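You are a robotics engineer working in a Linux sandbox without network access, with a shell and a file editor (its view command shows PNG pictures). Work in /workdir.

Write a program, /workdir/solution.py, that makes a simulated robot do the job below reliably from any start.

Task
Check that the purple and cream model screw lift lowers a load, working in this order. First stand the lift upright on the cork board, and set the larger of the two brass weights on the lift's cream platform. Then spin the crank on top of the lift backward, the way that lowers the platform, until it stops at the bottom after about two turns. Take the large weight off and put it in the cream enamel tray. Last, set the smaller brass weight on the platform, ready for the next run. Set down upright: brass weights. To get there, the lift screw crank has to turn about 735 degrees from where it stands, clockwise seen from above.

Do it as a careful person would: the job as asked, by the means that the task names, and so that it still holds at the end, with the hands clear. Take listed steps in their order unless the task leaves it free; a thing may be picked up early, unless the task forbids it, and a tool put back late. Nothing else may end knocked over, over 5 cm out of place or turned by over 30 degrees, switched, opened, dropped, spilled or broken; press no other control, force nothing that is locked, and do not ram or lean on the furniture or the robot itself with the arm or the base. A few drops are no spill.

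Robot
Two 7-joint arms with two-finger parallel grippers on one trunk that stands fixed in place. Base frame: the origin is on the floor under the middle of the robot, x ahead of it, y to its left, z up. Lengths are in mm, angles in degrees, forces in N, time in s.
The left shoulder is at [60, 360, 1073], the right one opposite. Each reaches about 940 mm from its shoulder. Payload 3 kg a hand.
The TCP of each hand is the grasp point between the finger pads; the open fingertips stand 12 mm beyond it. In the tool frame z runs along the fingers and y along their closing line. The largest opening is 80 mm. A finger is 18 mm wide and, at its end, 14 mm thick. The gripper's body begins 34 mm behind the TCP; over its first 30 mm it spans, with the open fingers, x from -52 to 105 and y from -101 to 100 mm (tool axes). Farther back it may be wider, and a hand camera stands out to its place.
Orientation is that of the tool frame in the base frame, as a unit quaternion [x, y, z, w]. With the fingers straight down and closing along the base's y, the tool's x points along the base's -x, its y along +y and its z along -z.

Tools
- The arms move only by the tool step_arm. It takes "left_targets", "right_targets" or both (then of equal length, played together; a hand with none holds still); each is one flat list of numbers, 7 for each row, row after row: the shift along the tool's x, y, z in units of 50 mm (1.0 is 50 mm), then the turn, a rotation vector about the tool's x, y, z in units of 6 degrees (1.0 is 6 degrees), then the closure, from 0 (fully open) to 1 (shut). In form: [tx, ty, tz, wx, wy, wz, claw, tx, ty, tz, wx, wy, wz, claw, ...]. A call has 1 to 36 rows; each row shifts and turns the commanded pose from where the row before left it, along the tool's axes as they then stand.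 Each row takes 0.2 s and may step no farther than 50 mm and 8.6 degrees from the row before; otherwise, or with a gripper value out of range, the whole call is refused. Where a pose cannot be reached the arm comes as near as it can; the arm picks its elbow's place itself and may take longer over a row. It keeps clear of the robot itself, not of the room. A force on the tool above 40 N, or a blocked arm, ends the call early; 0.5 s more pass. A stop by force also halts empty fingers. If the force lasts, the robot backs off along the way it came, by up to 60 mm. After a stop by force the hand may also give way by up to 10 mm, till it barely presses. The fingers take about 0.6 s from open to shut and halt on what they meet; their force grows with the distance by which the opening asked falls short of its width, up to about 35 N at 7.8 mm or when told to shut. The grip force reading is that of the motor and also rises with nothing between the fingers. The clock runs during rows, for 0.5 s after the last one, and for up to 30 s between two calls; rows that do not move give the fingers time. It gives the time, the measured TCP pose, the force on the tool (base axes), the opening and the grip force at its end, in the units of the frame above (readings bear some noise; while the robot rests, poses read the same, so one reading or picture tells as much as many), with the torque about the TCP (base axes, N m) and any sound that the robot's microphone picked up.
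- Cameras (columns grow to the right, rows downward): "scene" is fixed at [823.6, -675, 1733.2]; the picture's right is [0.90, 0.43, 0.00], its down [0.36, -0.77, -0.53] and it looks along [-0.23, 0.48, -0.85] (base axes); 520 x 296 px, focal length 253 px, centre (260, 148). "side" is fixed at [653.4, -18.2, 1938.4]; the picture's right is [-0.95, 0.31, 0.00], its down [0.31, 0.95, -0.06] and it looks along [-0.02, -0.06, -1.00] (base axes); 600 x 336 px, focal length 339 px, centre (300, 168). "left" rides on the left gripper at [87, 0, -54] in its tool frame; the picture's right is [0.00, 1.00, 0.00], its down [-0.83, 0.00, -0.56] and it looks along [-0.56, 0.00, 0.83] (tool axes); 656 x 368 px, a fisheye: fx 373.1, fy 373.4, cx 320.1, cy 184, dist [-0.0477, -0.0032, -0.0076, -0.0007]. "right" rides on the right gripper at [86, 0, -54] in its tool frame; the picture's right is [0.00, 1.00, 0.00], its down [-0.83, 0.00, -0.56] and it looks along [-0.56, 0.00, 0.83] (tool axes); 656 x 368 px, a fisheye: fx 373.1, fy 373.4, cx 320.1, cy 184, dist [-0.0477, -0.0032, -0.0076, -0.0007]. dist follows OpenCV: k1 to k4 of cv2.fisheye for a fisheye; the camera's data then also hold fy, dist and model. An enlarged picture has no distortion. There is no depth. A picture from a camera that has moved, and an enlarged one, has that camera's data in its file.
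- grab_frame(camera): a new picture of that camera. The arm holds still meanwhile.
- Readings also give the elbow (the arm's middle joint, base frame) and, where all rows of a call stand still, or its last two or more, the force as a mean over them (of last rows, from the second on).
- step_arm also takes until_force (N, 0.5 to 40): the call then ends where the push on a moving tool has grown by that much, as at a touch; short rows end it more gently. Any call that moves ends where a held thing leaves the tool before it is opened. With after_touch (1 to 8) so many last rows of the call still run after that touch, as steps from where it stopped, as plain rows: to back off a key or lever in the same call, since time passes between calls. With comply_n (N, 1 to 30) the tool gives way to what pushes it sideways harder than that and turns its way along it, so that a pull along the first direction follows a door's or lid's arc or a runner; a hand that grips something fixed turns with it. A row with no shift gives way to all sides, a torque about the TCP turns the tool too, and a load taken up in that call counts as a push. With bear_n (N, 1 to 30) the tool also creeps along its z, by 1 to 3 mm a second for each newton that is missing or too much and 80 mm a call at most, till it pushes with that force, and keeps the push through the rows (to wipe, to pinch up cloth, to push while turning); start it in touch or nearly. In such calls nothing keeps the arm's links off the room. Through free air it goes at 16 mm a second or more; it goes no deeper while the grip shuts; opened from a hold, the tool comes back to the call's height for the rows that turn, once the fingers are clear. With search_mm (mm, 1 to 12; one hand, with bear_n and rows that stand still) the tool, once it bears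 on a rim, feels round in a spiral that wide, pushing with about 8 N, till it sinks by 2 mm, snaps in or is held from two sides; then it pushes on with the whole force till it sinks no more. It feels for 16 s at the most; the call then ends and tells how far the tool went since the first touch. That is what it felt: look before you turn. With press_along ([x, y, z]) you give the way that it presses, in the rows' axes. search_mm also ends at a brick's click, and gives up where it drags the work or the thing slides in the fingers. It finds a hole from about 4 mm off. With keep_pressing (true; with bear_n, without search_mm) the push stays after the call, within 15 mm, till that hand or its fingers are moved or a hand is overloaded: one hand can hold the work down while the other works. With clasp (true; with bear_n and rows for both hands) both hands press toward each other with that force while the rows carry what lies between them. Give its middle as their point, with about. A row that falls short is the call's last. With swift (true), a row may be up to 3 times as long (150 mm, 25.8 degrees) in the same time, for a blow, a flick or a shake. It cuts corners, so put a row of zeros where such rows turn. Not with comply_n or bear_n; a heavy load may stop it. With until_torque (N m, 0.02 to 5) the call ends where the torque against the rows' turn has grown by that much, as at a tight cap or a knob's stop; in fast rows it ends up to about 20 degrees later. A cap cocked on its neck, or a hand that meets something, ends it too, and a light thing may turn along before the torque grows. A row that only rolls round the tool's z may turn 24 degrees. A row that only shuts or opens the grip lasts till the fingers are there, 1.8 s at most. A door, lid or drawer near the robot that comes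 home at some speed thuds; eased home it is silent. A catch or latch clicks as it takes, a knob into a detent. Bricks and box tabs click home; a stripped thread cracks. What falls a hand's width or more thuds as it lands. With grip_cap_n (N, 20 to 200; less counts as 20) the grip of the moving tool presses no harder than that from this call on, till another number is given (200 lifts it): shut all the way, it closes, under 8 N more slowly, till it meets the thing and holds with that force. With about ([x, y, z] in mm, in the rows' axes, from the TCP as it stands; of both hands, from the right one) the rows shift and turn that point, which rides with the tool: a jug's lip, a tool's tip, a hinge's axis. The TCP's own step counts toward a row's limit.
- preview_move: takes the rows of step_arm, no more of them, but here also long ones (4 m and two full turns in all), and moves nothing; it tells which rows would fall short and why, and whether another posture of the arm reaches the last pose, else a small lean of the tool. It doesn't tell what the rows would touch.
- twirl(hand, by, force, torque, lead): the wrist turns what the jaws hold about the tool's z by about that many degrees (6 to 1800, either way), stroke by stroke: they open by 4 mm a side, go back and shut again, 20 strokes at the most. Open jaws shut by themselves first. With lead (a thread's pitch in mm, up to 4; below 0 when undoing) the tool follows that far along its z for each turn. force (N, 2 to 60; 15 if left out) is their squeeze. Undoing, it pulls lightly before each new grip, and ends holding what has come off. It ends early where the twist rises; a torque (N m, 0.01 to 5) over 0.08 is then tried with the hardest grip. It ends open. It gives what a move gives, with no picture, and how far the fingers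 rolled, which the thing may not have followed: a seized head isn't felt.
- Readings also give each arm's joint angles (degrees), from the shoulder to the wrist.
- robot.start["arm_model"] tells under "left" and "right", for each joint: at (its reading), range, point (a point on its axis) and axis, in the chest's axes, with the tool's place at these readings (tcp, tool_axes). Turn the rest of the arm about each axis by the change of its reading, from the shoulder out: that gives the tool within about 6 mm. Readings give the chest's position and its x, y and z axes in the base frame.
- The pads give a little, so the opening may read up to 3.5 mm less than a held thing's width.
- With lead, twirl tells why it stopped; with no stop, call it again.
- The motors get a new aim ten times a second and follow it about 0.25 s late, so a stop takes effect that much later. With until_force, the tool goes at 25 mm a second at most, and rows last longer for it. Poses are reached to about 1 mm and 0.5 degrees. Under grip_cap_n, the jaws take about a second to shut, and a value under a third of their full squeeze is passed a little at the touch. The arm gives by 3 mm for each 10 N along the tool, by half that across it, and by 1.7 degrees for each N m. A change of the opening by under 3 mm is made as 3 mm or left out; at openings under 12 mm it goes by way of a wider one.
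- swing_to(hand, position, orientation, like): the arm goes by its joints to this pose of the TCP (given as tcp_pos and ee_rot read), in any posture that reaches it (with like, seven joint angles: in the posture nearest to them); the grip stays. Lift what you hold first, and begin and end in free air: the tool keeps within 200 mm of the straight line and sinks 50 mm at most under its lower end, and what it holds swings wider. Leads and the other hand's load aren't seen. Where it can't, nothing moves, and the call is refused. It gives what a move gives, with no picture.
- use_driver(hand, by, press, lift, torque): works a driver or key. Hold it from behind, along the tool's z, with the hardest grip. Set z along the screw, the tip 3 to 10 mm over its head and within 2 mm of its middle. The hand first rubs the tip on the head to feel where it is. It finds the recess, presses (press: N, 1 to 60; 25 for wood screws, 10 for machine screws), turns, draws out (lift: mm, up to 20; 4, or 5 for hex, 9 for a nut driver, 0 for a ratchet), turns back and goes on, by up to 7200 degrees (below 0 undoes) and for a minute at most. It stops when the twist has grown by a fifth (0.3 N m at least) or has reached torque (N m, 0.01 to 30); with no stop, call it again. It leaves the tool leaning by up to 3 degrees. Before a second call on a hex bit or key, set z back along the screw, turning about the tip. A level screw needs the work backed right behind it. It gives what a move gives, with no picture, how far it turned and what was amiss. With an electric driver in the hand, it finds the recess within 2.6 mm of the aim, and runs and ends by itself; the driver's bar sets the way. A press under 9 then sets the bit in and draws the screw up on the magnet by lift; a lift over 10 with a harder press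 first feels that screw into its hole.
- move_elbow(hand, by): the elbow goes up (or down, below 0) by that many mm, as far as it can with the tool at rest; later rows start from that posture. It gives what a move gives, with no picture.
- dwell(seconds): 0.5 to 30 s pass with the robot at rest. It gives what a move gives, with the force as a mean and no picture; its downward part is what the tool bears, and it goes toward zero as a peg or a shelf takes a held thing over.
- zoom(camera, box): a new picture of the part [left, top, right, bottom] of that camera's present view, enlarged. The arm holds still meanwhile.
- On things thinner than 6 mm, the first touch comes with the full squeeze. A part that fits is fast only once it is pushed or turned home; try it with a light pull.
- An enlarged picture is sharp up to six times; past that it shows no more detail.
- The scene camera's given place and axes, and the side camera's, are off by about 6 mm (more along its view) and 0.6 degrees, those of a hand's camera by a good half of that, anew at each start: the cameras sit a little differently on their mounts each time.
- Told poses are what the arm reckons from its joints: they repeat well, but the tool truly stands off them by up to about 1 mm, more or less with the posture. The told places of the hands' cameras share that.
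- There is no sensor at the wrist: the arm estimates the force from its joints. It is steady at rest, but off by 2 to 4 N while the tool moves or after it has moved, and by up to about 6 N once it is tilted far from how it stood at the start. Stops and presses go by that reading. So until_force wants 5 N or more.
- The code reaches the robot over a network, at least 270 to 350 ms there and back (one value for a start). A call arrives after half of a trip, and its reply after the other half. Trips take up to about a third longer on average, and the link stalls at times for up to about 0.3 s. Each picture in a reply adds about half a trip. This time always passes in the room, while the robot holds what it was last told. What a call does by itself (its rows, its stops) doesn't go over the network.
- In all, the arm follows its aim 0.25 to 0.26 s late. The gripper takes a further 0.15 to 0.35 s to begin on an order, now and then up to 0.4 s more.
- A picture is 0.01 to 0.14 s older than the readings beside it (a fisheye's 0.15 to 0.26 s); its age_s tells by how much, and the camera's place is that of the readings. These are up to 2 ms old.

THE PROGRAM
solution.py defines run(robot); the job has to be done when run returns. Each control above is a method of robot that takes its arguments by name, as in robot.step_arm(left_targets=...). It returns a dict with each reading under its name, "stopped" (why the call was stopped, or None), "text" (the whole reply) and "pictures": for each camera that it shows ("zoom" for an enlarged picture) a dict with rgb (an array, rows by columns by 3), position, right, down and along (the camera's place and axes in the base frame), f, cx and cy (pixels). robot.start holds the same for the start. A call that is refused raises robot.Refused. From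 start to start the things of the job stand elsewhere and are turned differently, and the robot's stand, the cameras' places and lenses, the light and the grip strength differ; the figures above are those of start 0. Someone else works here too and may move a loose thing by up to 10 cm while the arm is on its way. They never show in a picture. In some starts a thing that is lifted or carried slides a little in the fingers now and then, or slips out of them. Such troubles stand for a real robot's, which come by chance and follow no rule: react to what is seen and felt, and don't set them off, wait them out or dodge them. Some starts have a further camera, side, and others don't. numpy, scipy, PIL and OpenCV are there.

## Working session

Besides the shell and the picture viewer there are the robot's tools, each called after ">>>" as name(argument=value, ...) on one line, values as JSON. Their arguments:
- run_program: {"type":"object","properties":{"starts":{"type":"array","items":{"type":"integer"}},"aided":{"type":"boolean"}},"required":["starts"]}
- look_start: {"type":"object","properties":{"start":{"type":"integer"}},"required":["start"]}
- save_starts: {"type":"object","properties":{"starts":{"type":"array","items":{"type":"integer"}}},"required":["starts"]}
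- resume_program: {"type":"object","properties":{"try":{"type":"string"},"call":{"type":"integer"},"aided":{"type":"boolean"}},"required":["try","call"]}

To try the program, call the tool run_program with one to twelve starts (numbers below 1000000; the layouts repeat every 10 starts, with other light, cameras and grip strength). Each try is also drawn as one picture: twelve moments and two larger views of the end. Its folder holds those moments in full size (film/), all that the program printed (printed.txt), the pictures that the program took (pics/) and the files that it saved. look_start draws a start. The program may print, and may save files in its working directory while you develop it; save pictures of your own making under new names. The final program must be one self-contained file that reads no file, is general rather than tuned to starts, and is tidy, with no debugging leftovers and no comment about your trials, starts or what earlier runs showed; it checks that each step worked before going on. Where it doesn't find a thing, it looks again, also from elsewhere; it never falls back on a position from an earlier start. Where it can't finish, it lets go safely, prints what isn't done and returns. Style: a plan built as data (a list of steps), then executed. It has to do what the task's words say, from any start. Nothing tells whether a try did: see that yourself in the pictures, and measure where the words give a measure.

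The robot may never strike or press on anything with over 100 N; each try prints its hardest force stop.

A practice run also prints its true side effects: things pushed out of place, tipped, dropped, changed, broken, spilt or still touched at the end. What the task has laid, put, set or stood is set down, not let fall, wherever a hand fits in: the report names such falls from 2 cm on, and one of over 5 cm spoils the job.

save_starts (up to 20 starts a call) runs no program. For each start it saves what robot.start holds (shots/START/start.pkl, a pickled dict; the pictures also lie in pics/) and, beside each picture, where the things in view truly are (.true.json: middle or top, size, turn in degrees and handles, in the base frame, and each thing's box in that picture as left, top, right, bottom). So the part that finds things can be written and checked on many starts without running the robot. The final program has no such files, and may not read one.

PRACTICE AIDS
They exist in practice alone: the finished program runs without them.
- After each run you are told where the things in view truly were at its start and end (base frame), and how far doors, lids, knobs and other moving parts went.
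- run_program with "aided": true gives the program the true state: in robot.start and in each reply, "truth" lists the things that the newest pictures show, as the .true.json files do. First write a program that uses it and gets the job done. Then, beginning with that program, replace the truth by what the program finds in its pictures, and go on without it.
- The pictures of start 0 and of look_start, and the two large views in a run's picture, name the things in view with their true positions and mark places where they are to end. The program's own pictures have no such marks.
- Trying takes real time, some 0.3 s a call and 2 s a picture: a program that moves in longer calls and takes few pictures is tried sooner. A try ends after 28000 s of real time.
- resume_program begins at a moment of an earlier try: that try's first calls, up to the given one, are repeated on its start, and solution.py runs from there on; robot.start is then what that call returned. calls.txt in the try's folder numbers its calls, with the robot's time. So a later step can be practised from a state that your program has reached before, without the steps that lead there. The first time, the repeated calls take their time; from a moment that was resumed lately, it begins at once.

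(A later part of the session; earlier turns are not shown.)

>>> run_program(starts=[120,121,126,128,129,124], aided=true)

```text
start 120: the program ran to its end; ended at 892 s after 412 calls; force stops 0; side effects: weight tipped; weight was dropped, not set down; picture: runs/010_start120/film.png
truly, at the start (base frame, mm): model screw lift middle [710.0, 232.0, 831.0], turned -76.0 degrees; cork work board top [672.0, -121.0, 768.0], turned 75.0 degrees; large brass weight middle [619.0, -361.0, 780.0], turned 64.0 degrees; lift deck top [699.0, 229.0, 798.0], turned -76.0 degrees; lift screw crank middle [753.0, 229.0, 878.0], turned to 734.8 degrees (shut 0.0, open 2160.0); enamel parts tray top [808.0, -458.0, 763.0], turned -84.0 degrees; small brass weight middle [716.0, 86.0, 778.0], turned -66.0 degrees; lift platform middle [723.0, 235.0, 797.0], slid to 16.3 (shut 0.0, open 49.0); cork work board middle [672.0, -121.0, 764.0], turned 76.0 degrees
truly, at the end (base frame, mm): model screw lift middle [672.0, -115.0, 839.0], turned -19.0 degrees; cork work board top [672.0, -121.0, 768.0], turned 75.0 degrees; large brass weight middle [608.0, -700.0, 776.0], turned 81.0 degrees; lift deck top [669.0, -125.0, 806.0], turned -19.0 degrees; lift screw crank middle [699.0, -81.0, 886.0], turned to 734.0 degrees (shut 0.0, open 2160.0); enamel parts tray top [808.0, -458.0, 763.0], turned -84.0 degrees; small brass weight middle [716.0, 86.0, 778.0], turned -66.0 degrees
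truly, parts that move: lift screw crank turns from 0 (shut) to 2160 (open) degrees: 734.8 at the start, 734 to 735.6 on the way, 734 at the end; lift platform slides from 0 (shut) to 49 (open) mm: 16.3 at the start, 16.3 to 16.3 on the way, 16.3 at the end; electric motor reversing lever turns from 0 (shut) to 28 (open) degrees: 0 at the start, 0 to 0 on the way, 0 at the end; outer terminal nut turns from 0 (shut) to 360 (open) degrees: -0 at the start, -0 to -0 on the way, -0 at the end; outer terminal nut neck slides from 0 (shut) to 1 (open) mm: 0 at the start, 0 to 0 on the way, 0 at the end; electric motor shaft turns from 0 (shut) to 360 (open) degrees: 0 at the start, 0 to 0 on the way, 0 at the end; inner terminal nut turns from 0 (shut) to 360 (open) degrees: 0 at the start, 0 to 0 on the way, 0 at the end; inner terminal nut neck slides from 0 (shut) to 1 (open) mm: 0 at the start, 0 to 0 on the way, 0 at the end
Setback in 'stand the lift on the cork board': injected drop
Setback in 'set the large weight on the platform': injected drop
Setback in 'set the large weight on the platform': the right hand did not arrive (out of reach)
Setback in 'set the large weight on the platform': the right hand did not arrive (out of reach)
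Setback in 'set the large weight on the platform': the right hand did not arrive (out of reach)
Setback in 'set the large weight on the platform': the right hand did not arrive (out of reach)
Setback in 'set the large weight on the platform': the right hand did not arrive (out of reach)
Setback in 'set the large weight on the platform': the right hand did not arrive (out of reach)
Setback in 'set the large weight on the platform': the right hand did not arrive (out of reach)
Setback in 'set the large weight on the platform': the right hand did not arrive (out of reach)
Setback in 'set the large weight on the platform': the right hand did not arrive (out of reach)
Setback in 'set the large weight on the platform': the right hand did not arrive (out of reach)
Not done: set the large weight on the platform; crank the platform down to its stop; put the large weight in the tray; see that the lift is still on the board; set the small weight on the platform

start 121: the program ran to its end; ended at 1681 s after 870 calls; force stops 0; side effects: weight tipped; weight on the floor; weight was dropped, not set down; picture: runs/010_start121/film.png
truly, at the start (base frame, mm): model screw lift middle [661.0, 183.0, 831.0], turned 31.0 degrees; cork work board top [796.0, -77.0, 768.0], turned 3.0 degrees; large brass weight middle [602.0, -414.0, 780.0], turned 102.0 degrees; lift deck top [667.0, 173.0, 798.0], turned 31.0 degrees; lift screw crank middle [651.0, 224.0, 878.0], turned to 734.8 degrees (shut 0.0, open 2160.0); enamel parts tray top [863.0, -316.0, 763.0], turned -77.0 degrees; small brass weight middle [717.0, -253.0, 778.0], turned 30.0 degrees; lift platform middle [654.0, 194.0, 797.0], slid to 16.3 (shut 0.0, open 49.0); enamel parts tray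 middle [863.0, -316.0, 772.0], turned -75.0 degrees; medium perforated strip middle [815.0, 400.0, 761.0], turned -86.0 degrees; electric motor shaft middle [884.0, 243.0, 792.0], turned to 0.0 degrees (shut 0.0, open 360.0); cork work board middle [796.0, -77.0, 764.0], turned 4.0 degrees
truly, at the end (base frame, mm): model screw lift middle [774.0, -81.0, 839.0], turned -22.0 degrees; cork work board top [796.0, -79.0, 768.0], turned 3.0 degrees; large brass weight middle [197.0, -167.0, 16.0], turned -179.0 degrees; lift deck top [770.0, -91.0, 789.0], turned -22.0 degrees; lift screw crank middle [800.0, -51.0, 886.0], turned to 0.1 degrees (shut 0.0, open 2160.0); enamel parts tray top [863.0, -316.0, 763.0], turned -77.0 degrees; small brass weight middle [716.0, -256.0, 778.0], turned 32.0 degrees
truly, parts that move: lift screw crank turns from 0 (shut) to 2160 (open) degrees: 734.8 at the start, 0 to 734.9 on the way, 0.1 at the end; lift platform slides from 0 (shut) to 49 (open) mm: 16.3 at the start, -0 to 16.3 on the way, 0 at the end; electric motor shaft turns from 0 (shut) to 360 (open) degrees: 0 at the start, 0 to 0 on the way, 0 at the end; electric motor reversing lever turns from 0 (shut) to 28 (open) degrees: 0 at the start, 0 to 0 on the way, 0 at the end; outer terminal nut turns from 0 (shut) to 360 (open) degrees: -0 at the start, -0 to -0 on the way, -0 at the end; outer terminal nut neck slides from 0 (shut) to 1 (open) mm: 0 at the start, 0 to 0 on the way, 0 at the end; inner terminal nut turns from 0 (shut) to 360 (open) degrees: 0 at the start, 0 to 0 on the way, 0 at the end; inner terminal nut neck slides from 0 (shut) to 1 (open) mm: 0 at the start, 0 to 0 on the way, 0 at the end
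Setback in 'stand the lift on the cork board': injected drop
Setback in 'set the large weight on the platform': injected drop
Setback in 'set the large weight on the platform': the right hand did not arrive (stopped in row 5 (right hand): the held thing left the tool; the commanded pose is now the measured one)
Setback in 'set the large weight on the platform': the right hand did not arrive (stopped in row 9 (right hand): the held thing left the tool; the commanded pose is now the measured one)
Setback in 'set the large weight on the platform': the right hand did not arrive (stopped in row 5 (right hand): the held thing left the tool; the commanded pose is now the measured one)
Setback in 'put the large weight in the tray': injected drop
Setback in 'put the large weight in the tray': the large weight is not to be seen
Setback in 'put the large weight in the tray': the large weight is not to be seen
Setback in 'put the large weight in the tray': the large weight is not to be seen
Setback in 'put the large weight in the tray': the large weight is not to be seen
Setback in 'put the large weight in the tray': the right hand did not arrive (out of reach)
Setback in 'put the large weight in the tray': the large weight is not to be seen
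Setback in 'put the large weight in the tray': the right hand did not arrive (out of reach)
Setback in 'put the large weight in the tray': the large weight is not to be seen
Setback in 'put the large weight in the tray': the large weight is not to be seen
Setback in 'put the large weight in the tray': the large weight is not to be seen
Not done: put the large weight in the tray; see that the lift is still on the board; set the small weight on the platform

start 126: the program ran to its end; ended at 342 s after 166 calls; force stops 0; side effects: none; picture: runs/010_start126/film.png
truly, at the start (base frame, mm): model screw lift middle [574.0, 268.0, 831.0], turned -59.0 degrees; cork work board top [760.0, -13.0, 768.0], turned -84.0 degrees; large brass weight middle [612.0, -297.0, 780.0], turned 75.0 degrees; lift deck top [565.0, 262.0, 798.0], turned -59.0 degrees; lift screw crank middle [616.0, 277.0, 878.0], turned to 734.8 degrees (shut 0.0, open 2160.0); enamel parts tray top [636.0, -398.0, 763.0], turned -173.0 degrees; small brass weight middle [604.0, -129.0, 778.0], turned 64.0 degrees; lift platform middle [585.0, 275.0, 797.0], slid to 16.3 (shut 0.0, open 49.0); cork work board middle [760.0, -13.0, 764.0], turned -83.0 degrees
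truly, at the end (base frame, mm): model screw lift middle [761.0, -13.0, 839.0], turned -73.0 degrees; cork work board top [760.0, -13.0, 768.0], turned -84.0 degrees; large brass weight middle [657.0, -90.0, 785.0], turned 109.0 degrees; lift deck top [750.0, -16.0, 806.0], turned -73.0 degrees; lift screw crank middle [803.0, -14.0, 886.0], turned to 731.2 degrees (shut 0.0, open 2160.0); enamel parts tray top [636.0, -398.0, 763.0], turned -173.0 degrees; small brass weight middle [604.0, -129.0, 778.0], turned 64.0 degrees; enamel parts tray middle [636.0, -398.0, 772.0], turned -171.0 degrees; medium perforated strip middle [765.0, 450.0, 761.0], turned -86.0 degrees
truly, parts that move: lift screw crank turns from 0 (shut) to 2160 (open) degrees: 734.8 at the start, 731.1 to 734.8 on the way, 731.2 at the end; lift platform slides from 0 (shut) to 49 (open) mm: 16.3 at the start, 16.2 to 16.3 on the way, 16.2 at the end; electric motor reversing lever turns from 0 (shut) to 28 (open) degrees: 0 at the start, 0 to 0 on the way, 0 at the end; electric motor shaft turns from 0 (shut) to 360 (open) degrees: 0 at the start, 0 to 0 on the way, 0 at the end; outer terminal nut turns from 0 (shut) to 360 (open) degrees: -0 at the start, -0 to -0 on the way, -0 at the end; outer terminal nut neck slides from 0 (shut) to 1 (open) mm: 0 at the start, 0 to 0 on the way, 0 at the end; smooth black clockwork motor drive shaft turns from 0 (shut) to 360 (open) degrees: 0 at the start, 0 to 0 on the way, 0 at the end; inner terminal nut turns from 0 (shut) to 360 (open) degrees: 0 at the start, 0 to 0 on the way, 0 at the end
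Setback in 'stand the lift on the cork board': the lift is no longer where it was
Setback in 'set the large weight on the platform': injected drop
Setback in 'set the large weight on the platform': there is no way to carry the large weight
Setback in 'set the large weight on the platform': there is no way to carry the large weight
Setback in 'set the large weight on the platform': there is no way to carry the large weight
Setback in 'set the large weight on the platform': there is no way to carry the large weight
Setback in 'set the large weight on the platform': there is no way to carry the large weight
Setback in 'set the large weight on the platform': there is no way to carry the large weight
Setback in 'set the large weight on the platform': there is no way to carry the large weight
Setback in 'set the large weight on the platform': there is no way to carry the large weight
Setback in 'set the large weight on the platform': there is no way to carry the large weight
Not done: set the large weight on the platform; crank the platform down to its stop; put the large weight in the tray; see that the lift is still on the board; set the small weight on the platform

start 128: the program ran to its end; ended at 1332 s after 630 calls; force stops 0; side effects: weight tipped; weight on the floor; picture: runs/010_start128/film.png
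truly, at the start (base frame, mm): model screw lift middle [669.0, 314.0, 831.0], turned -79.0 degrees; cork work board top [796.0, -114.0, 768.0], turned 100.0 degrees; large brass weight middle [710.0, -418.0, 780.0], turned 98.0 degrees; lift deck top [658.0, 312.0, 798.0], turned -79.0 degrees; lift screw crank middle [711.0, 309.0, 878.0], turned to 734.8 degrees (shut 0.0, open 2160.0); enamel parts tray top [851.0, -323.0, 763.0], turned -174.0 degrees; small brass weight middle [674.0, -282.0, 778.0], turned -68.0 degrees; lift platform middle [682.0, 316.0, 797.0], slid to 16.3 (shut 0.0, open 49.0); medium perforated strip middle [815.0, 400.0, 761.0], turned -86.0 degrees; electric motor shaft middle [884.0, 243.0, 792.0], turned to 0.0 degrees (shut 0.0, open 360.0); electric motor middle [896.0, 215.0, 792.0], turned -90.0 degrees; electric motor reversing lever middle [892.0, 171.0, 799.0], turned to 0.0 degrees (shut 0.0, open 28.0); brass flywheel middle [845.0, 530.0, 764.0], turned -90.0 degrees; cork work board middle [796.0, -114.0, 764.0], turned 101.0 degrees
truly, at the end (base frame, mm): model screw lift middle [782.0, -99.0, 839.0], turned -70.0 degrees; cork work board top [796.0, -114.0, 768.0], turned 100.0 degrees; large brass weight middle [850.0, -325.0, 784.0], turned 135.0 degrees; lift deck top [772.0, -102.0, 789.0], turned -70.0 degrees; lift screw crank middle [822.0, -99.0, 886.0], turned to 0.1 degrees (shut 0.0, open 2160.0); enamel parts tray top [851.0, -323.0, 763.0], turned -174.0 degrees; small brass weight middle [340.0, 629.0, 12.0], turned 159.0 degrees
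truly, parts that move: lift screw crank turns from 0 (shut) to 2160 (open) degrees: 734.8 at the start, -0 to 734.8 on the way, 0.1 at the end; lift platform slides from 0 (shut) to 49 (open) mm: 16.3 at the start, -0 to 16.3 on the way, 0 at the end; electric motor shaft turns from 0 (shut) to 360 (open) degrees: 0 at the start, 0 to 0 on the way, 0 at the end; electric motor reversing lever turns from 0 (shut) to 28 (open) degrees: 0 at the start, 0 to 0 on the way, 0 at the end; outer terminal nut turns from 0 (shut) to 360 (open) degrees: -0 at the start, -0 to -0 on the way, -0 at the end; smooth black clockwork motor drive shaft turns from 0 (shut) to 360 (open) degrees: 0 at the start, 0 to 0 on the way, 0 at the end; crackle black clockwork motor drive shaft turns from 0 (shut) to 360 (open) degrees: 0 at the start, 0 to 0 on the way, 0 at the end; outer terminal nut neck slides from 0 (shut) to 1 (open) mm: 0 at the start, 0 to 0 on the way, 0 at the end
Setback in 'stand the lift on the cork board': the lift is no longer where it was
Setback in 'set the large weight on the platform': injected drop
Setback in 'put the large weight in the tray': injected drop
Setback in 'set the small weight on the platform': injected drop
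Setback in 'set the small weight on the platform': the right hand did not arrive (out of reach)
Setback in 'set the small weight on the platform': the right hand did not arrive (out of reach)
Setback in 'set the small weight on the platform': the right hand did not arrive (out of reach)
Setback in 'set the small weight on the platform': the right hand did not arrive (out of reach)
Setback in 'set the small weight on the platform': the right hand did not arrive (out of reach)
Setback in 'set the small weight on the platform': the right hand did not arrive (out of reach)
Setback in 'set the small weight on the platform': the right hand did not arrive (out of reach)
Setback in 'set the small weight on the platform': the right hand did not arrive (out of reach)
Setback in 'set the small weight on the platform': the right hand did not arrive (out of reach)
Setback in 'set the small weight on the platform': the right hand did not arrive (out of reach)
Not done: set the small weight on the platform

start 129: the program ran to its end; ended at 880 s after 436 calls; force stops 0; side effects: none; picture: runs/010_start129/film.png
truly, at the start (base frame, mm): model screw lift middle [644.0, 172.0, 831.0], turned 28.0 degrees; cork work board top [847.0, -45.0, 768.0], turned 11.0 degrees; large brass weight middle [608.0, -285.0, 780.0], turned -22.0 degrees; lift deck top [649.0, 162.0, 798.0], turned 28.0 degrees; lift screw crank middle [637.0, 214.0, 878.0], turned to 734.8 degrees (shut 0.0, open 2160.0); enamel parts tray top [728.0, -329.0, 763.0], turned 70.0 degrees; small brass weight middle [637.0, 17.0, 778.0], turned -72.0 degrees; lift platform middle [638.0, 184.0, 797.0], slid to 16.3 (shut 0.0, open 49.0); enamel parts tray middle [728.0, -329.0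, 772.0], turned 72.0 degrees
truly, at the end (base frame, mm): model screw lift middle [816.0, -50.0, 839.0], turned -81.0 degrees; cork work board top [846.0, -46.0, 768.0], turned 11.0 degrees; large brass weight middle [729.0, -330.0, 784.0], turned 66.0 degrees; lift deck top [806.0, -52.0, 789.0], turned -81.0 degrees; lift screw crank middle [855.0, -58.0, 886.0], turned to 0.0 degrees (shut 0.0, open 2160.0); enamel parts tray top [728.0, -329.0, 763.0], turned 70.0 degrees; small brass weight middle [804.0, -54.0, 807.0], turned -74.0 degrees; enamel parts tray middle [728.0, -329.0, 772.0], turned 72.0 degrees
truly, parts that move: lift screw crank turns from 0 (shut) to 2160 (open) degrees: 734.8 at the start, 0 to 734.9 on the way, 0 at the end; lift platform slides from 0 (shut) to 49 (open) mm: 16.3 at the start, -0 to 16.3 on the way, 0 at the end; electric motor reversing lever turns from 0 (shut) to 28 (open) degrees: 0 at the start, 0 to 0 on the way, 0 at the end; electric motor shaft turns from 0 (shut) to 360 (open) degrees: 0 at the start, 0 to 0 on the way, 0 at the end; outer terminal nut turns from 0 (shut) to 360 (open) degrees: -0 at the start, -0 to -0 on the way, -0 at the end; inner terminal nut turns from 0 (shut) to 360 (open) degrees: 0 at the start, 0 to 0 on the way, 0 at the end; smooth black clockwork motor drive shaft turns from 0 (shut) to 360 (open) degrees: 0 at the start, 0 to 0 on the way, 0 at the end; outer terminal nut neck slides from 0 (shut) to 1 (open) mm: 0 at the start, 0 to 0 on the way, 0 at the end
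Setback in 'stand the lift on the cork board': injected drop
Setback in 'set the large weight on the platform': injected drop
Setback in 'put the large weight in the tray': injected drop
Setback in 'put the large weight in the tray': the fingers did not close on the large weight
Setback in 'set the small weight on the platform': injected drop
Setback in 'set the small weight on the platform': the right hand did not arrive (out of reach)
All steps are done.

start 124: the program ran to its end; ended at 902 s after 453 calls; force stops 0; side effects: none; picture: runs/010_start124/film.png
truly, at the start (base frame, mm): model screw lift middle [762.0, 252.0, 831.0], turned -19.0 degrees; cork work board top [808.0, 2.0, 768.0], turned -85.0 degrees; large brass weight middle [554.0, -161.0, 780.0], turned 54.0 degrees; lift deck top [758.0, 241.0, 798.0], turned -19.0 degrees; lift screw crank middle [788.0, 286.0, 878.0], turned to 734.8 degrees (shut 0.0, open 2160.0); enamel parts tray top [630.0, -424.0, 763.0], turned 126.0 degrees; small brass weight middle [614.0, 37.0, 778.0], turned 155.0 degrees; lift platform middle [766.0, 264.0, 797.0], slid to 16.3 (shut 0.0, open 49.0); cork work board middle [808.0, 2.0, 764.0], turned -84.0 degrees
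truly, at the end (base frame, mm): model screw lift middle [804.0, -19.0, 839.0], turned -90.0 degrees; cork work board top [806.0, 3.0, 768.0], turned -85.0 degrees; large brass weight middle [631.0, -426.0, 784.0], turned 173.0 degrees; lift deck top [793.0, -19.0, 789.0], turned -90.0 degrees; lift screw crank middle [841.0, -33.0, 886.0], turned to -0.0 degrees (shut 0.0, open 2160.0); enamel parts tray top [630.0, -424.0, 763.0], turned 126.0 degrees; small brass weight middle [790.0, -20.0, 807.0], turned 98.0 degrees; enamel parts tray middle [630.0, -424.0, 772.0], turned 128.0 degrees
truly, parts that move: lift screw crank turns from 0 (shut) to 2160 (open) degrees: 734.8 at the start, -0 to 734.8 on the way, -0 at the end; lift platform slides from 0 (shut) to 49 (open) mm: 16.3 at the start, -0 to 16.3 on the way, -0 at the end; electric motor reversing lever turns from 0 (shut) to 28 (open) degrees: 0 at the start, 0 to 0 on the way, 0 at the end; nickel motor reversing lever turns from 0 (shut) to 24 (open) degrees: -0 at the start, -0 to -0 on the way, -0 at the end; nickel motor brake lever turns from 0 (shut) to 20 (open) degrees: -0 at the start, -0 to -0 on the way, -0 at the end; outer terminal nut turns from 0 (shut) to 360 (open) degrees: -0 at the start, -0 to -0 on the way, -0 at the end; outer terminal nut neck slides from 0 (shut) to 1 (open) mm: 0 at the start, 0 to 0 on the way, 0 at the end; electric motor shaft turns from 0 (shut) to 360 (open) degrees: 0 at the start, 0 to 0 on the way, 0 at the end
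Setback in 'stand the lift on the cork board': injected drop
Setback in 'set the large weight on the platform': injected drop
Setback in 'put the large weight in the tray': injected drop
Setback in 'set the small weight on the platform': injected drop
All steps are done.
```

```bash
cd /workdir; for s in 120 121 128 129; do echo == $s; grep -h "SHORT" runs/010_start$s/log.txt | cut -c1-330 | head -3; done; echo; grep -A22 "INJECT" runs/010_start126/log.txt | grep -v "sight\|fit_lift" | cut -c1-200 | head -40
```

```text
== 120
[121  229.8]    SHORT right ([ 463.5  248.2 1004.8] 41.0 8.4) aim ([ 371.9  362.3 1005. ] 30.2 12.0) [-91. -39. 138.  85.  27.  58.   2.] clock: 229.8 | left_tcp_pos: [481.8, 380.1, 1100.0] | left_ee_rot: [0.003, 1.0, -0.002, -0.002] | left_contact_force: [0.1, -0.4, -0.2] | left_wrist_torque: [0.14, -0.04, -0.24] | left_opening
[151  295.7]    SHORT right ([ 469.4  238.  1005.1] 38.3 3.1) aim ([ 397.9  326.6 1005. ] 29.1 4.0) [-96. -40. 141.  80.  25.  66.   4.] clock: 295.7 | left_tcp_pos: [480.8, 380.9, 1099.6] | left_ee_rot: [0.003, 1.0, 0.0, -0.002] | left_contact_force: [-0.6, 0.4, -0.5] | left_wrist_torque: [-0.06, 0.02, -0.06] | left_opening: 80
[181  366.3]    SHORT right ([ 474.9  236.7 1006.1] 38.2 3.0) aim ([ 403.5  327.3 1005. ] 28.7 4.0) [-94. -42. 137.  79.  29.  67.   2.] clock: 366.3 | left_tcp_pos: [480.4, 380.1, 1099.1] | left_ee_rot: [0.002, 1.0, -0.002, -0.002] | left_contact_force: [-0.2, 0.7, -1.1] | left_wrist_torque: [-0.17, -0.06, 0.01] | left_opening:
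== 121
[591 1139.5]    SHORT right ([ 425.8  214.3 1005.2] 30.4 3.2) aim ([ 387.4  309.9 1005. ] 29.0 4.0) [-67. -81.  81.  89.  81.  96.  -8.] clock: 1139.5 | left_tcp_pos: [479.5, 380.4, 1099.0] | left_ee_rot: [-0.001, 1.0, -0.003, 0.0] | left_contact_force: [-1.6, 0.7, 0.7] | left_wrist_torque: [-0.07, -0.08, -0.02] | left_opening: 
[693 1335.9]    SHORT right ([ 468.   119.6 1027. ] -53.9 28.9) aim ([ 466.   217.3 1005. ] -62.0 36.0) [-66. -82.  81.  92.  54.  90.  73.] clock: 1335.9 | left_tcp_pos: [480.0, 380.8, 1099.5] | left_ee_rot: [0.002, 1.0, -0.001, 0.001] | left_contact_force: [-1.8, 0.0, 0.4] | left_wrist_torque: [-0.16, -0.26, 0.02] | left_openi
== 128
[347  707.4]    SHORT right ([ 499.   112.2 1005.6] 30.4 5.6) aim ([ 376.3  335.8 1005. ] 29.9 8.0) [164. -67. -89. 101. -72.  83.  54.] clock: 707.4 | left_tcp_pos: [480.7, 379.0, 1099.2] | left_ee_rot: [0.0, 1.0, -0.002, 0.002] | left_contact_force: [-0.5, -2.8, -1.5] | left_wrist_torque: [0.31, 0.02, -0.04] | left_opening: 80
[379  776.5]    SHORT right ([ 500.8  111.1 1003.4] 30.4 5.8) aim ([ 377.5  340.  1005. ] 30.0 8.0) [164. -66. -90. 101. -71.  82.  54.] clock: 776.5 | left_tcp_pos: [480.4, 379.9, 1099.1] | left_ee_rot: [0.003, 1.0, -0.003, 0.001] | left_contact_force: [0.0, -1.1, -0.3] | left_wrist_torque: [0.13, 0.14, -0.11] | left_opening: 8
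[409  841.8]    SHORT right ([ 484.1  122.4 1005.4] 30.7 8.1) aim ([ 356.8  345.1 1005. ] 30.5 12.0) [164. -62. -92. 104. -70.  78.  56.] clock: 841.8 | left_tcp_pos: [481.5, 379.0, 1100.6] | left_ee_rot: [-0.001, 1.0, 0.001, 0.0] | left_contact_force: [-1.8, 0.5, -0.9] | left_wrist_torque: [-0.04, -0.04, 0.07] | left_opening: 8
== 129
[401  816.0]    SHORT right ([ 704.3 -136.1 1018.7] -23.2 -31.7) aim ([ 730.   -65.3 1051.6] 9.6 0.0) [164. -76. -93.  48. -49. 114.  63.] clock: 816.0 | left_tcp_pos: [480.0, 380.5, 1100.0] | left_ee_rot: [0.001, 1.0, -0.001, -0.001] | left_contact_force: [0.7, -1.2, -2.0] | left_wrist_torque: [0.28, 0.06, -0.15] | left_opening

[ 74  143.3] INJECT ([664.7 -88.8 805.2] 5.3 26.8) edge
[ 75  145.2]    TRUTH large brass weight [665.0, -89.0, 807.0] -> [657.0, -90.0, 785.0] 109.0 tilt 24
[ 78  150.2]    arm right 3 {} stop: - [650.6, -89.2, 832.0] F [0.8, -1.9, 0.0] o 0.0 J [ 15  34   6 115 -62  10  73] 
[ 78  150.2] PRINT Setback in 'set the large weight on the platform': injected drop
[ 78  150.2] stand_clear 
[ 79  151.7]    arm right 3 {} stop: - [650.6, -89.2, 831.9] F [0.9, -1.9, -0.1] o 0.0 J [ 15  34   6 115 -62  10  73] 
[ 85  164.2]   crank_travel -> 731.00 
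[ 85  164.2]   find  right lift -> ([761.5 -12.6 768.4] -74.9) 
[ 89  171.9]   find  right large weight -> ([659.4 -89.5 760. ] 0.0) 2.4s
[ 89  171.9]   transfers -> [] 
[ 89  171.9]   transfers -> [] 
[ 89  171.9]   transfers -> [] 
[ 89  171.9] PRINT Setback in 'set the large weight on the platform': there is no way to carry the large weight
[ 89  171.9] stand_clear 
[ 93  182.3]   crank_travel -> 729.50 
[ 93  182.3]   find  right lift -> ([761.4 -13.1 768.3] -74.9) 
[ 97  189.0]   find  right large weight -> ([659.5 -89.5 760. ] 0.0) 2.5s
[ 97  189.0]   transfers -> [] 
[ 97  189.0]   transfers -> [] 
```

```bash
cd /workdir; for f in runs/009*/log.txt runs/010*/log.txt; do grep -A3 "INJECT" $f | grep "INJECT\|TRUTH.*weight" | cut -c13-130 | tr '\n' ' ' | sed 's/INJECT/\nINJECT/g; s/TRUTH [a-z]* brass weight//g; s/  */ /g' ; done | grep -e "->" | cut -c1-190; grep -h -B3 "held thing left the tool;" runs/010_start121/log.txt | grep "TRUTH\|arm" | cut -c1-200
```

```text
INJECT ([ 808.3 -219.4 805.4] 52.1 26.8) edge [809.0, -221.0, 808.0] -> [787.0, -297.0, 776.0] -123.0 tilt 90 [787.0, -297.0, 776.0] -> [782.0, -305.0, 776.0] -123.0 tilt 90 
INJECT ([ 733.7 -390.5 817.6] 68.9 26.9) edge [735.0, -390.0, 819.0] -> [724.0, -339.0, 776.0] -175.0 tilt 128 
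INJECT ([ 815.7 -168.8 822.1] 56.1 27.1) edge [816.0, -170.0, 821.0] -> [794.0, -207.0, 780.0] -31.0 tilt 90  
INJECT ([668.1 -88.7 836.6] 82.3 26.8) edge [668.0, -88.0, 839.0] -> [613.0, -220.0, 780.0] -33.0 tilt 0 
INJECT ([ 691. -100.4 817.6] 53.5 27.2) edge [691.0, -99.0, 820.0] -> [684.0, -168.0, 776.0] -57.0 tilt 90 
INJECT ([667.8 -71.3 820.9] 78.7 27.1) edge [667.0, -71.0, 821.0] -> [667.0, -70.0, 807.0] -87.0 tilt 0  
INJECT ([712.1 -38.9 806.1] 17.4 27.2) edge [713.0, -39.0, 808.0] -> [677.0, -46.0, 776.0] 97.0 tilt 90 
INJECT ([ 643.3 -355.3 819.2] 18.3 26.9) edge [645.0, -355.0, 821.0] -> [670.0, -337.0, 776.0] 119.0 tilt 90 
INJECT ([747.7 1.5 822. ] -1.6 27.1) edge [748.0, 1.0, 822.0] -> [526.0, -47.0, 772.0] -179.0 tilt 91 [526.0, -47.0, 772.0] -> [321.0, -191.0, 18.0] 68.0 tilt 0  
INJECT ([772.6 -79.7 830.1] 71.3 26.7) edge [772.0, -78.0, 832.0] -> [775.0, -78.0, 810.0] -140.0 tilt 0 
INJECT ([746.9 -51. 817.6] 68.5 27.0) edge [746.0, -50.0, 817.0] -> [738.0, -49.0, 804.0] -51.0 tilt 24 [738.0, -49.0, 804.0] -> [715.0, -47.0, 793.0] -101.0 tilt 90  
INJECT ([ 739.2 -175.1 806.5] 69.6 27.2) edge [739.0, -176.0, 809.0] -> [739.0, -176.0, 788.0] 24.0 tilt 0 
INJECT ([ 680.1 -338.4 816.8] 36.2 26.8) edge [680.0, -339.0, 820.0] -> [707.0, -317.0, 776.0] -52.0 tilt 90 
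INJECT ([ 724.2 -127.8 821.7] 81.9 27.1) edge [724.0, -128.0, 821.0] -> [715.0, -156.0, 780.0] -10.0 tilt 90  
INJECT ([ 654.5 -165. 838.8] 68.7 27.4) edge [655.0, -165.0, 841.0] -> [651.0, -410.0, 776.0] -98.0 tilt 90 [651.0, -410.0, 776.0] -> [612.0, -675.0, 776.0] 80.0 tilt 90  
INJECT ([ 774.5 -123. 839. ] 79.9 27.4) edge [775.0, -123.0, 842.0] -> [769.0, -120.0, 826.0] -173.0 tilt 0 
INJECT ([ 754.4 -126. 829.4] 68.6 26.9) edge [755.0, -125.0, 831.0] -> [584.0, -166.0, 776.0] 180.0 tilt 90 [584.0, -166.0, 776.0] -> [252.0, -165.0, 16.0] 1.0 tilt 90 [252.0, -165.0, 16.0] 
INJECT ([755.1 -35.5 837.9] 16.4 26.9) edge [755.0, -35.0, 840.0] -> [630.0, 14.0, 776.0] 146.0 tilt 90 [614.0, 37.0, 778.0] -> [611.0, 39.0, 778.0] 158.0 tilt 0 
INJECT ([751.7 -23.6 829.8] 0.6 26.9) edge [752.0, -23.0, 831.0] -> [674.0, -45.0, 776.0] -125.0 tilt 128 
INJECT ([760.6 -21. 822.9] 0.9 27.1) edge [763.0, -21.0, 822.0] -> [763.0, -20.0, 807.0] 122.0 tilt 0  
INJECT ([664.7 -88.8 805.2] 5.3 26.8) edge [665.0, -89.0, 807.0] -> [657.0, -90.0, 785.0] 109.0 tilt 24  
INJECT ([ 712.1 -228.5 805.8] 17.0 26.8) edge [714.0, -228.0, 808.0] -> [678.0, -235.0, 776.0] 101.0 tilt 90 
INJECT ([ 720. -121.4 829.4] 19.6 22.2) edge [723.0, -120.0, 832.0] -> [664.0, -140.0, 780.0] -147.0 tilt 0 
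INJECT ([ 734.1 -116.2 822.1] 19.5 27.1) edge [736.0, -116.0, 822.0] -> [585.0, -104.0, 772.0] 10.0 tilt 90 [585.0, -104.0, 772.0] -> [317.0, 595.0, 24.0] 100.0 tilt 5 [317.0, 595.0, 24.0] -
INJECT ([766.3 -77.4 837.2] 21.9 27.0) edge [768.0, -76.0, 839.0] -> [679.0, -69.0, 776.0] -178.0 tilt 90 [679.0, -69.0, 776.0] -> [659.0, -70.0, 776.0] 3.0 tilt 90 
INJECT ([766.2 -59.9 829.5] 10.0 27.0) edge [768.0, -59.0, 831.0] -> [707.0, -72.0, 776.0] 41.0 tilt 128 
INJECT ([758.1 -60.8 820.9] 10.7 27.3) edge [760.0, -60.0, 821.0] -> [698.0, -56.0, 772.0] -83.0 tilt 90 
[134  244.8]    TRUTH large brass weight [768.0, -120.0, 847.0] -> [735.0, -225.0, 776.0] 164.0 tilt 90
[134  244.8]    TRUTH crank 728.2
[134  244.8]    TRUTH small brass weight [717.0, -253.0, 778.0] -> [716.0, -256.0, 778.0] 32.0 tilt 0
[134  244.8]    arm right 12 {} stop: stopped in row 5 (right hand): the held thing left the tool; the commanded  [729.4, -156.6, 846.2] F [-0.6, 0.9, 0.0] o 0.0 J [-126  -47  139  103   80   35  -81]
[135  246.2]    arm right 3 {} stop: - [729.3, -156.5, 846.2] F [-0.8, 0.8, 0.1] o 0.0 J [-126  -47  139  103   80   35  -81] 
[177  337.0]    TRUTH large brass weight [640.0, -367.0, 780.0] -> [640.0, -367.0, 802.0] -99.0 tilt 0
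[179  340.0]    TRUTH large brass weight [640.0, -367.0, 802.0] -> [686.0, -351.0, 780.0] -85.0 tilt 0
[179  340.0]    arm right 11 {} stop: stopped in row 9 (right hand): the held thing left the tool; the commanded  [729.7, -328.9, 817.1] F [-1.2, 0.5, 1.6] o 0.0 J [-121  -67  115  108  104   53  -83]
[180  341.4]    arm right 3 {} stop: - [729.7, -329.0, 817.0] F [-0.3, 1.1, 1.5] o 0.0 J [-121  -67  115  108  104   53  -83] 
[200  381.3]    TRUTH large brass weight [686.0, -350.0, 780.0] -> [685.0, -351.0, 802.0] -85.0 tilt 0
[202  383.4]    TRUTH large brass weight [686.0, -351.0, 802.0] -> [686.0, -360.0, 780.0] -78.0 tilt 0
[202  383.4]    arm right 10 {} stop: stopped in row 5 (right hand): the held thing left the tool; the commanded  [715.3, -334.5, 818.1] F [-1.1, 0.0, 0.5] o 0.0 J [-114  -72  112  112  105   45  -57]
[203  384.8]    arm right 3 {} stop: - [715.1, -334.3, 818.0] F [-0.4, -0.2, 0.6] o 0.0 J [-114  -72  112  112  106   45  -57] 
```

```bash
cd /workdir; ls; ls dev; wc -l dev/p*.py; cat dev/build.sh; cat dev/p1_base.py
```

```text
dev
pics
runs
shots
solution.py
start0
tmp
build.sh
cam.py
cfg.py
dbg.py
e1.py
e2.py
e3.py
ed.py
inj.py
lg.sh
lib.py
load.py
mont.py
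old
p1_base.py
p2_sight.py
p3_arm.py
p4_scene.py
p5_job.py
plan.py
sheet.py
t1.py
t10.py
t11.py
t12.py
t13.py
t14.py
t15.py
t16.py
t17.py
t18.py
t19.py
t2.py
t20.py
t21.py
t22.py
t23.py
t24.py
t25.py
t26.py
t27.py
t28.py
t3.py
t4.py
t5.py
t6.py
t7.py
t8.py
t9.py
v1
xlib.py
  156 dev/p1_base.py
  413 dev/p2_sight.py
  213 dev/p3_arm.py
  257 dev/p4_scene.py
  366 dev/p5_job.py
   20 dev/plan.py
 1425 total
#!/bin/bash
cd /workdir && cat dev/p1_base.py dev/p2_sight.py dev/p3_arm.py dev/p4_scene.py dev/p5_job.py "$@" > solution.py && python -c "exec(open('solution.py').read())" && wc -l solution.py
"""Test run of the model screw lift.

The left hand stands the lift on the cork board. The right hand loads it, cranks it down in short
strokes, and changes the weights. All is found with the hands' cameras. PLAN, at the end, lists the
steps. Lengths are in mm, angles in degrees, forces in N.
"""
import itertools
from contextlib import suppress
from dataclasses import dataclass
from typing import Callable, NamedTuple

import cv2
import numpy as np
from scipy.optimize import least_squares
from scipy.spatial import KDTree
from scipy.spatial.transform import Rotation

UP = np.array([0.0, 0.0, 1.0])


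class Setback(Exception):
    """An action did not come out as planned; its step may be tried again."""


# ---------------------------------------------------------------- geometry

def vec(*values):
    return np.array(values, float)


def turn_z(angle):
    c, s = np.cos(np.radians(angle)), np.sin(np.radians(angle))
    return np.array([[c, -s, 0], [s, c, 0], [0, 0, 1]])


def heading(angle):
    return turn_z(angle)[:, 0]


def bearing(vector):
    return float(np.degrees(np.arctan2(vector[1], vector[0])))


def wrap(angle, around=0.0):
    return (angle - around + 180) % 360 - 180 + around


def gap(a, b):
    """Horizontal distance of two points."""
    return float(np.hypot(a[0] - b[0], a[1] - b[1]))


def grid(*axes):
    return np.array(list(itertools.product(*axes)), float)


def rectangle(length, width, z=0.0, y=0.0):
    return np.array([[i * length / 2, y + j * width / 2, z] for i, j in ((-1, -1), (1, -1), (1, 1), (-1, 1))])


def prism(outline, low, high):
    return np.vstack([outline + low * UP, outline + high * UP])


def cylinder(width, low, high):
    return prism(np.array([heading(angle) * width / 2 for angle in range(0, 360, 15)]), low, high)


class Place(NamedTuple):
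    """Where a thing stands: the middle of its foot, and its turn about the vertical."""
    at: np.ndarray
    yaw: float = 0.0

    def world(self, points):
        return np.asarray(points, float) @ turn_z(self.yaw).T + self.at

    def local(self, points):
        return (np.asarray(points, float) - self.at) @ turn_z(self.yaw)

    def moved(self, shift):
        return self._replace(at=self.at + shift)


class Box(NamedTuple):
    """An upright block in a thing's own frame, from its lowest to its highest corner."""
    low: np.ndarray
    high: np.ndarray

    @classmethod
    def around(cls, points):
        return cls(np.min(points, axis=0), np.max(points, axis=0))

    def distance(self, points):
        outside = np.maximum(self.low - points, points - self.high)
        return np.linalg.norm(np.maximum(outside, 0), axis=-1) + np.minimum(outside.max(axis=-1), 0)

    def margin(self, points):
        """How far the points all stay inside the block's outline, seen from above."""
        return float(np.minimum(points - self.low, self.high - points)[..., :2].min())

    def points(self, spacing):
        return grid(*(np.linspace(a, b, int((b - a) / spacing) + 2) for a, b in zip(self.low, self.high)))


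def block(size, low, high, x=0.0, y=0.0):
    return Box.around(prism(rectangle(*size), low, high) + [x, y, 0])


class Pose(NamedTuple):
    """A hand's pose with a level closing line: the fingers lean by tilt from straight down toward yaw."""
    at: np.ndarray
    yaw: float
    tilt: float

    @property
    def axes(self):
        c, s = np.cos(np.radians(self.tilt)), np.sin(np.radians(self.tilt))
        return turn_z(self.yaw) @ np.array([[-c, 0, s], [0, 1, 0], [-s, 0, -c]])

    def world(self, points):
        return points @ self.axes.T + self.at

    def moved(self, shift):
        return self._replace(at=self.at + shift)

    def backed(self, distance):
        return self.moved(-distance * self.axes[:, 2])

    def at_height(self, z):
        return self._replace(at=vec(self.at[0], self.at[1], z))

    def turned(self, angle, centre):
        return Pose(centre + turn_z(angle) @ (self.at - centre), self.yaw + angle, self.tilt)

    def toward(self, other, part):
        return Pose(*(a + (b - a) * part for a, b in zip(self, other)))

    def on(self, place):
        """This pose, given in a thing's frame, with the thing at that place."""
        return Pose(place.world(self.at), place.yaw + self.yaw, self.tilt)

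    def carries(self, grip):
        """The place of a thing that a hand in this pose holds by that grip."""
        yaw = self.yaw - grip.yaw
        return Place(self.at - turn_z(yaw) @ grip.at, yaw)


def between(poses, step, turn):
    """Poses from the first through the others, no more than step and turn apart; the first is left out."""
    path = []
    for start, end in itertools.pairwise(poses):
        count = max(np.linalg.norm(end.at - start.at) / step,
                    np.hypot(end.yaw - start.yaw, end.tilt - start.tilt) / turn)
        count = int(np.ceil(count - 1e-6))
        path += [start.toward(end, k / count) for k in range(1, count + 1)]
    return path
```

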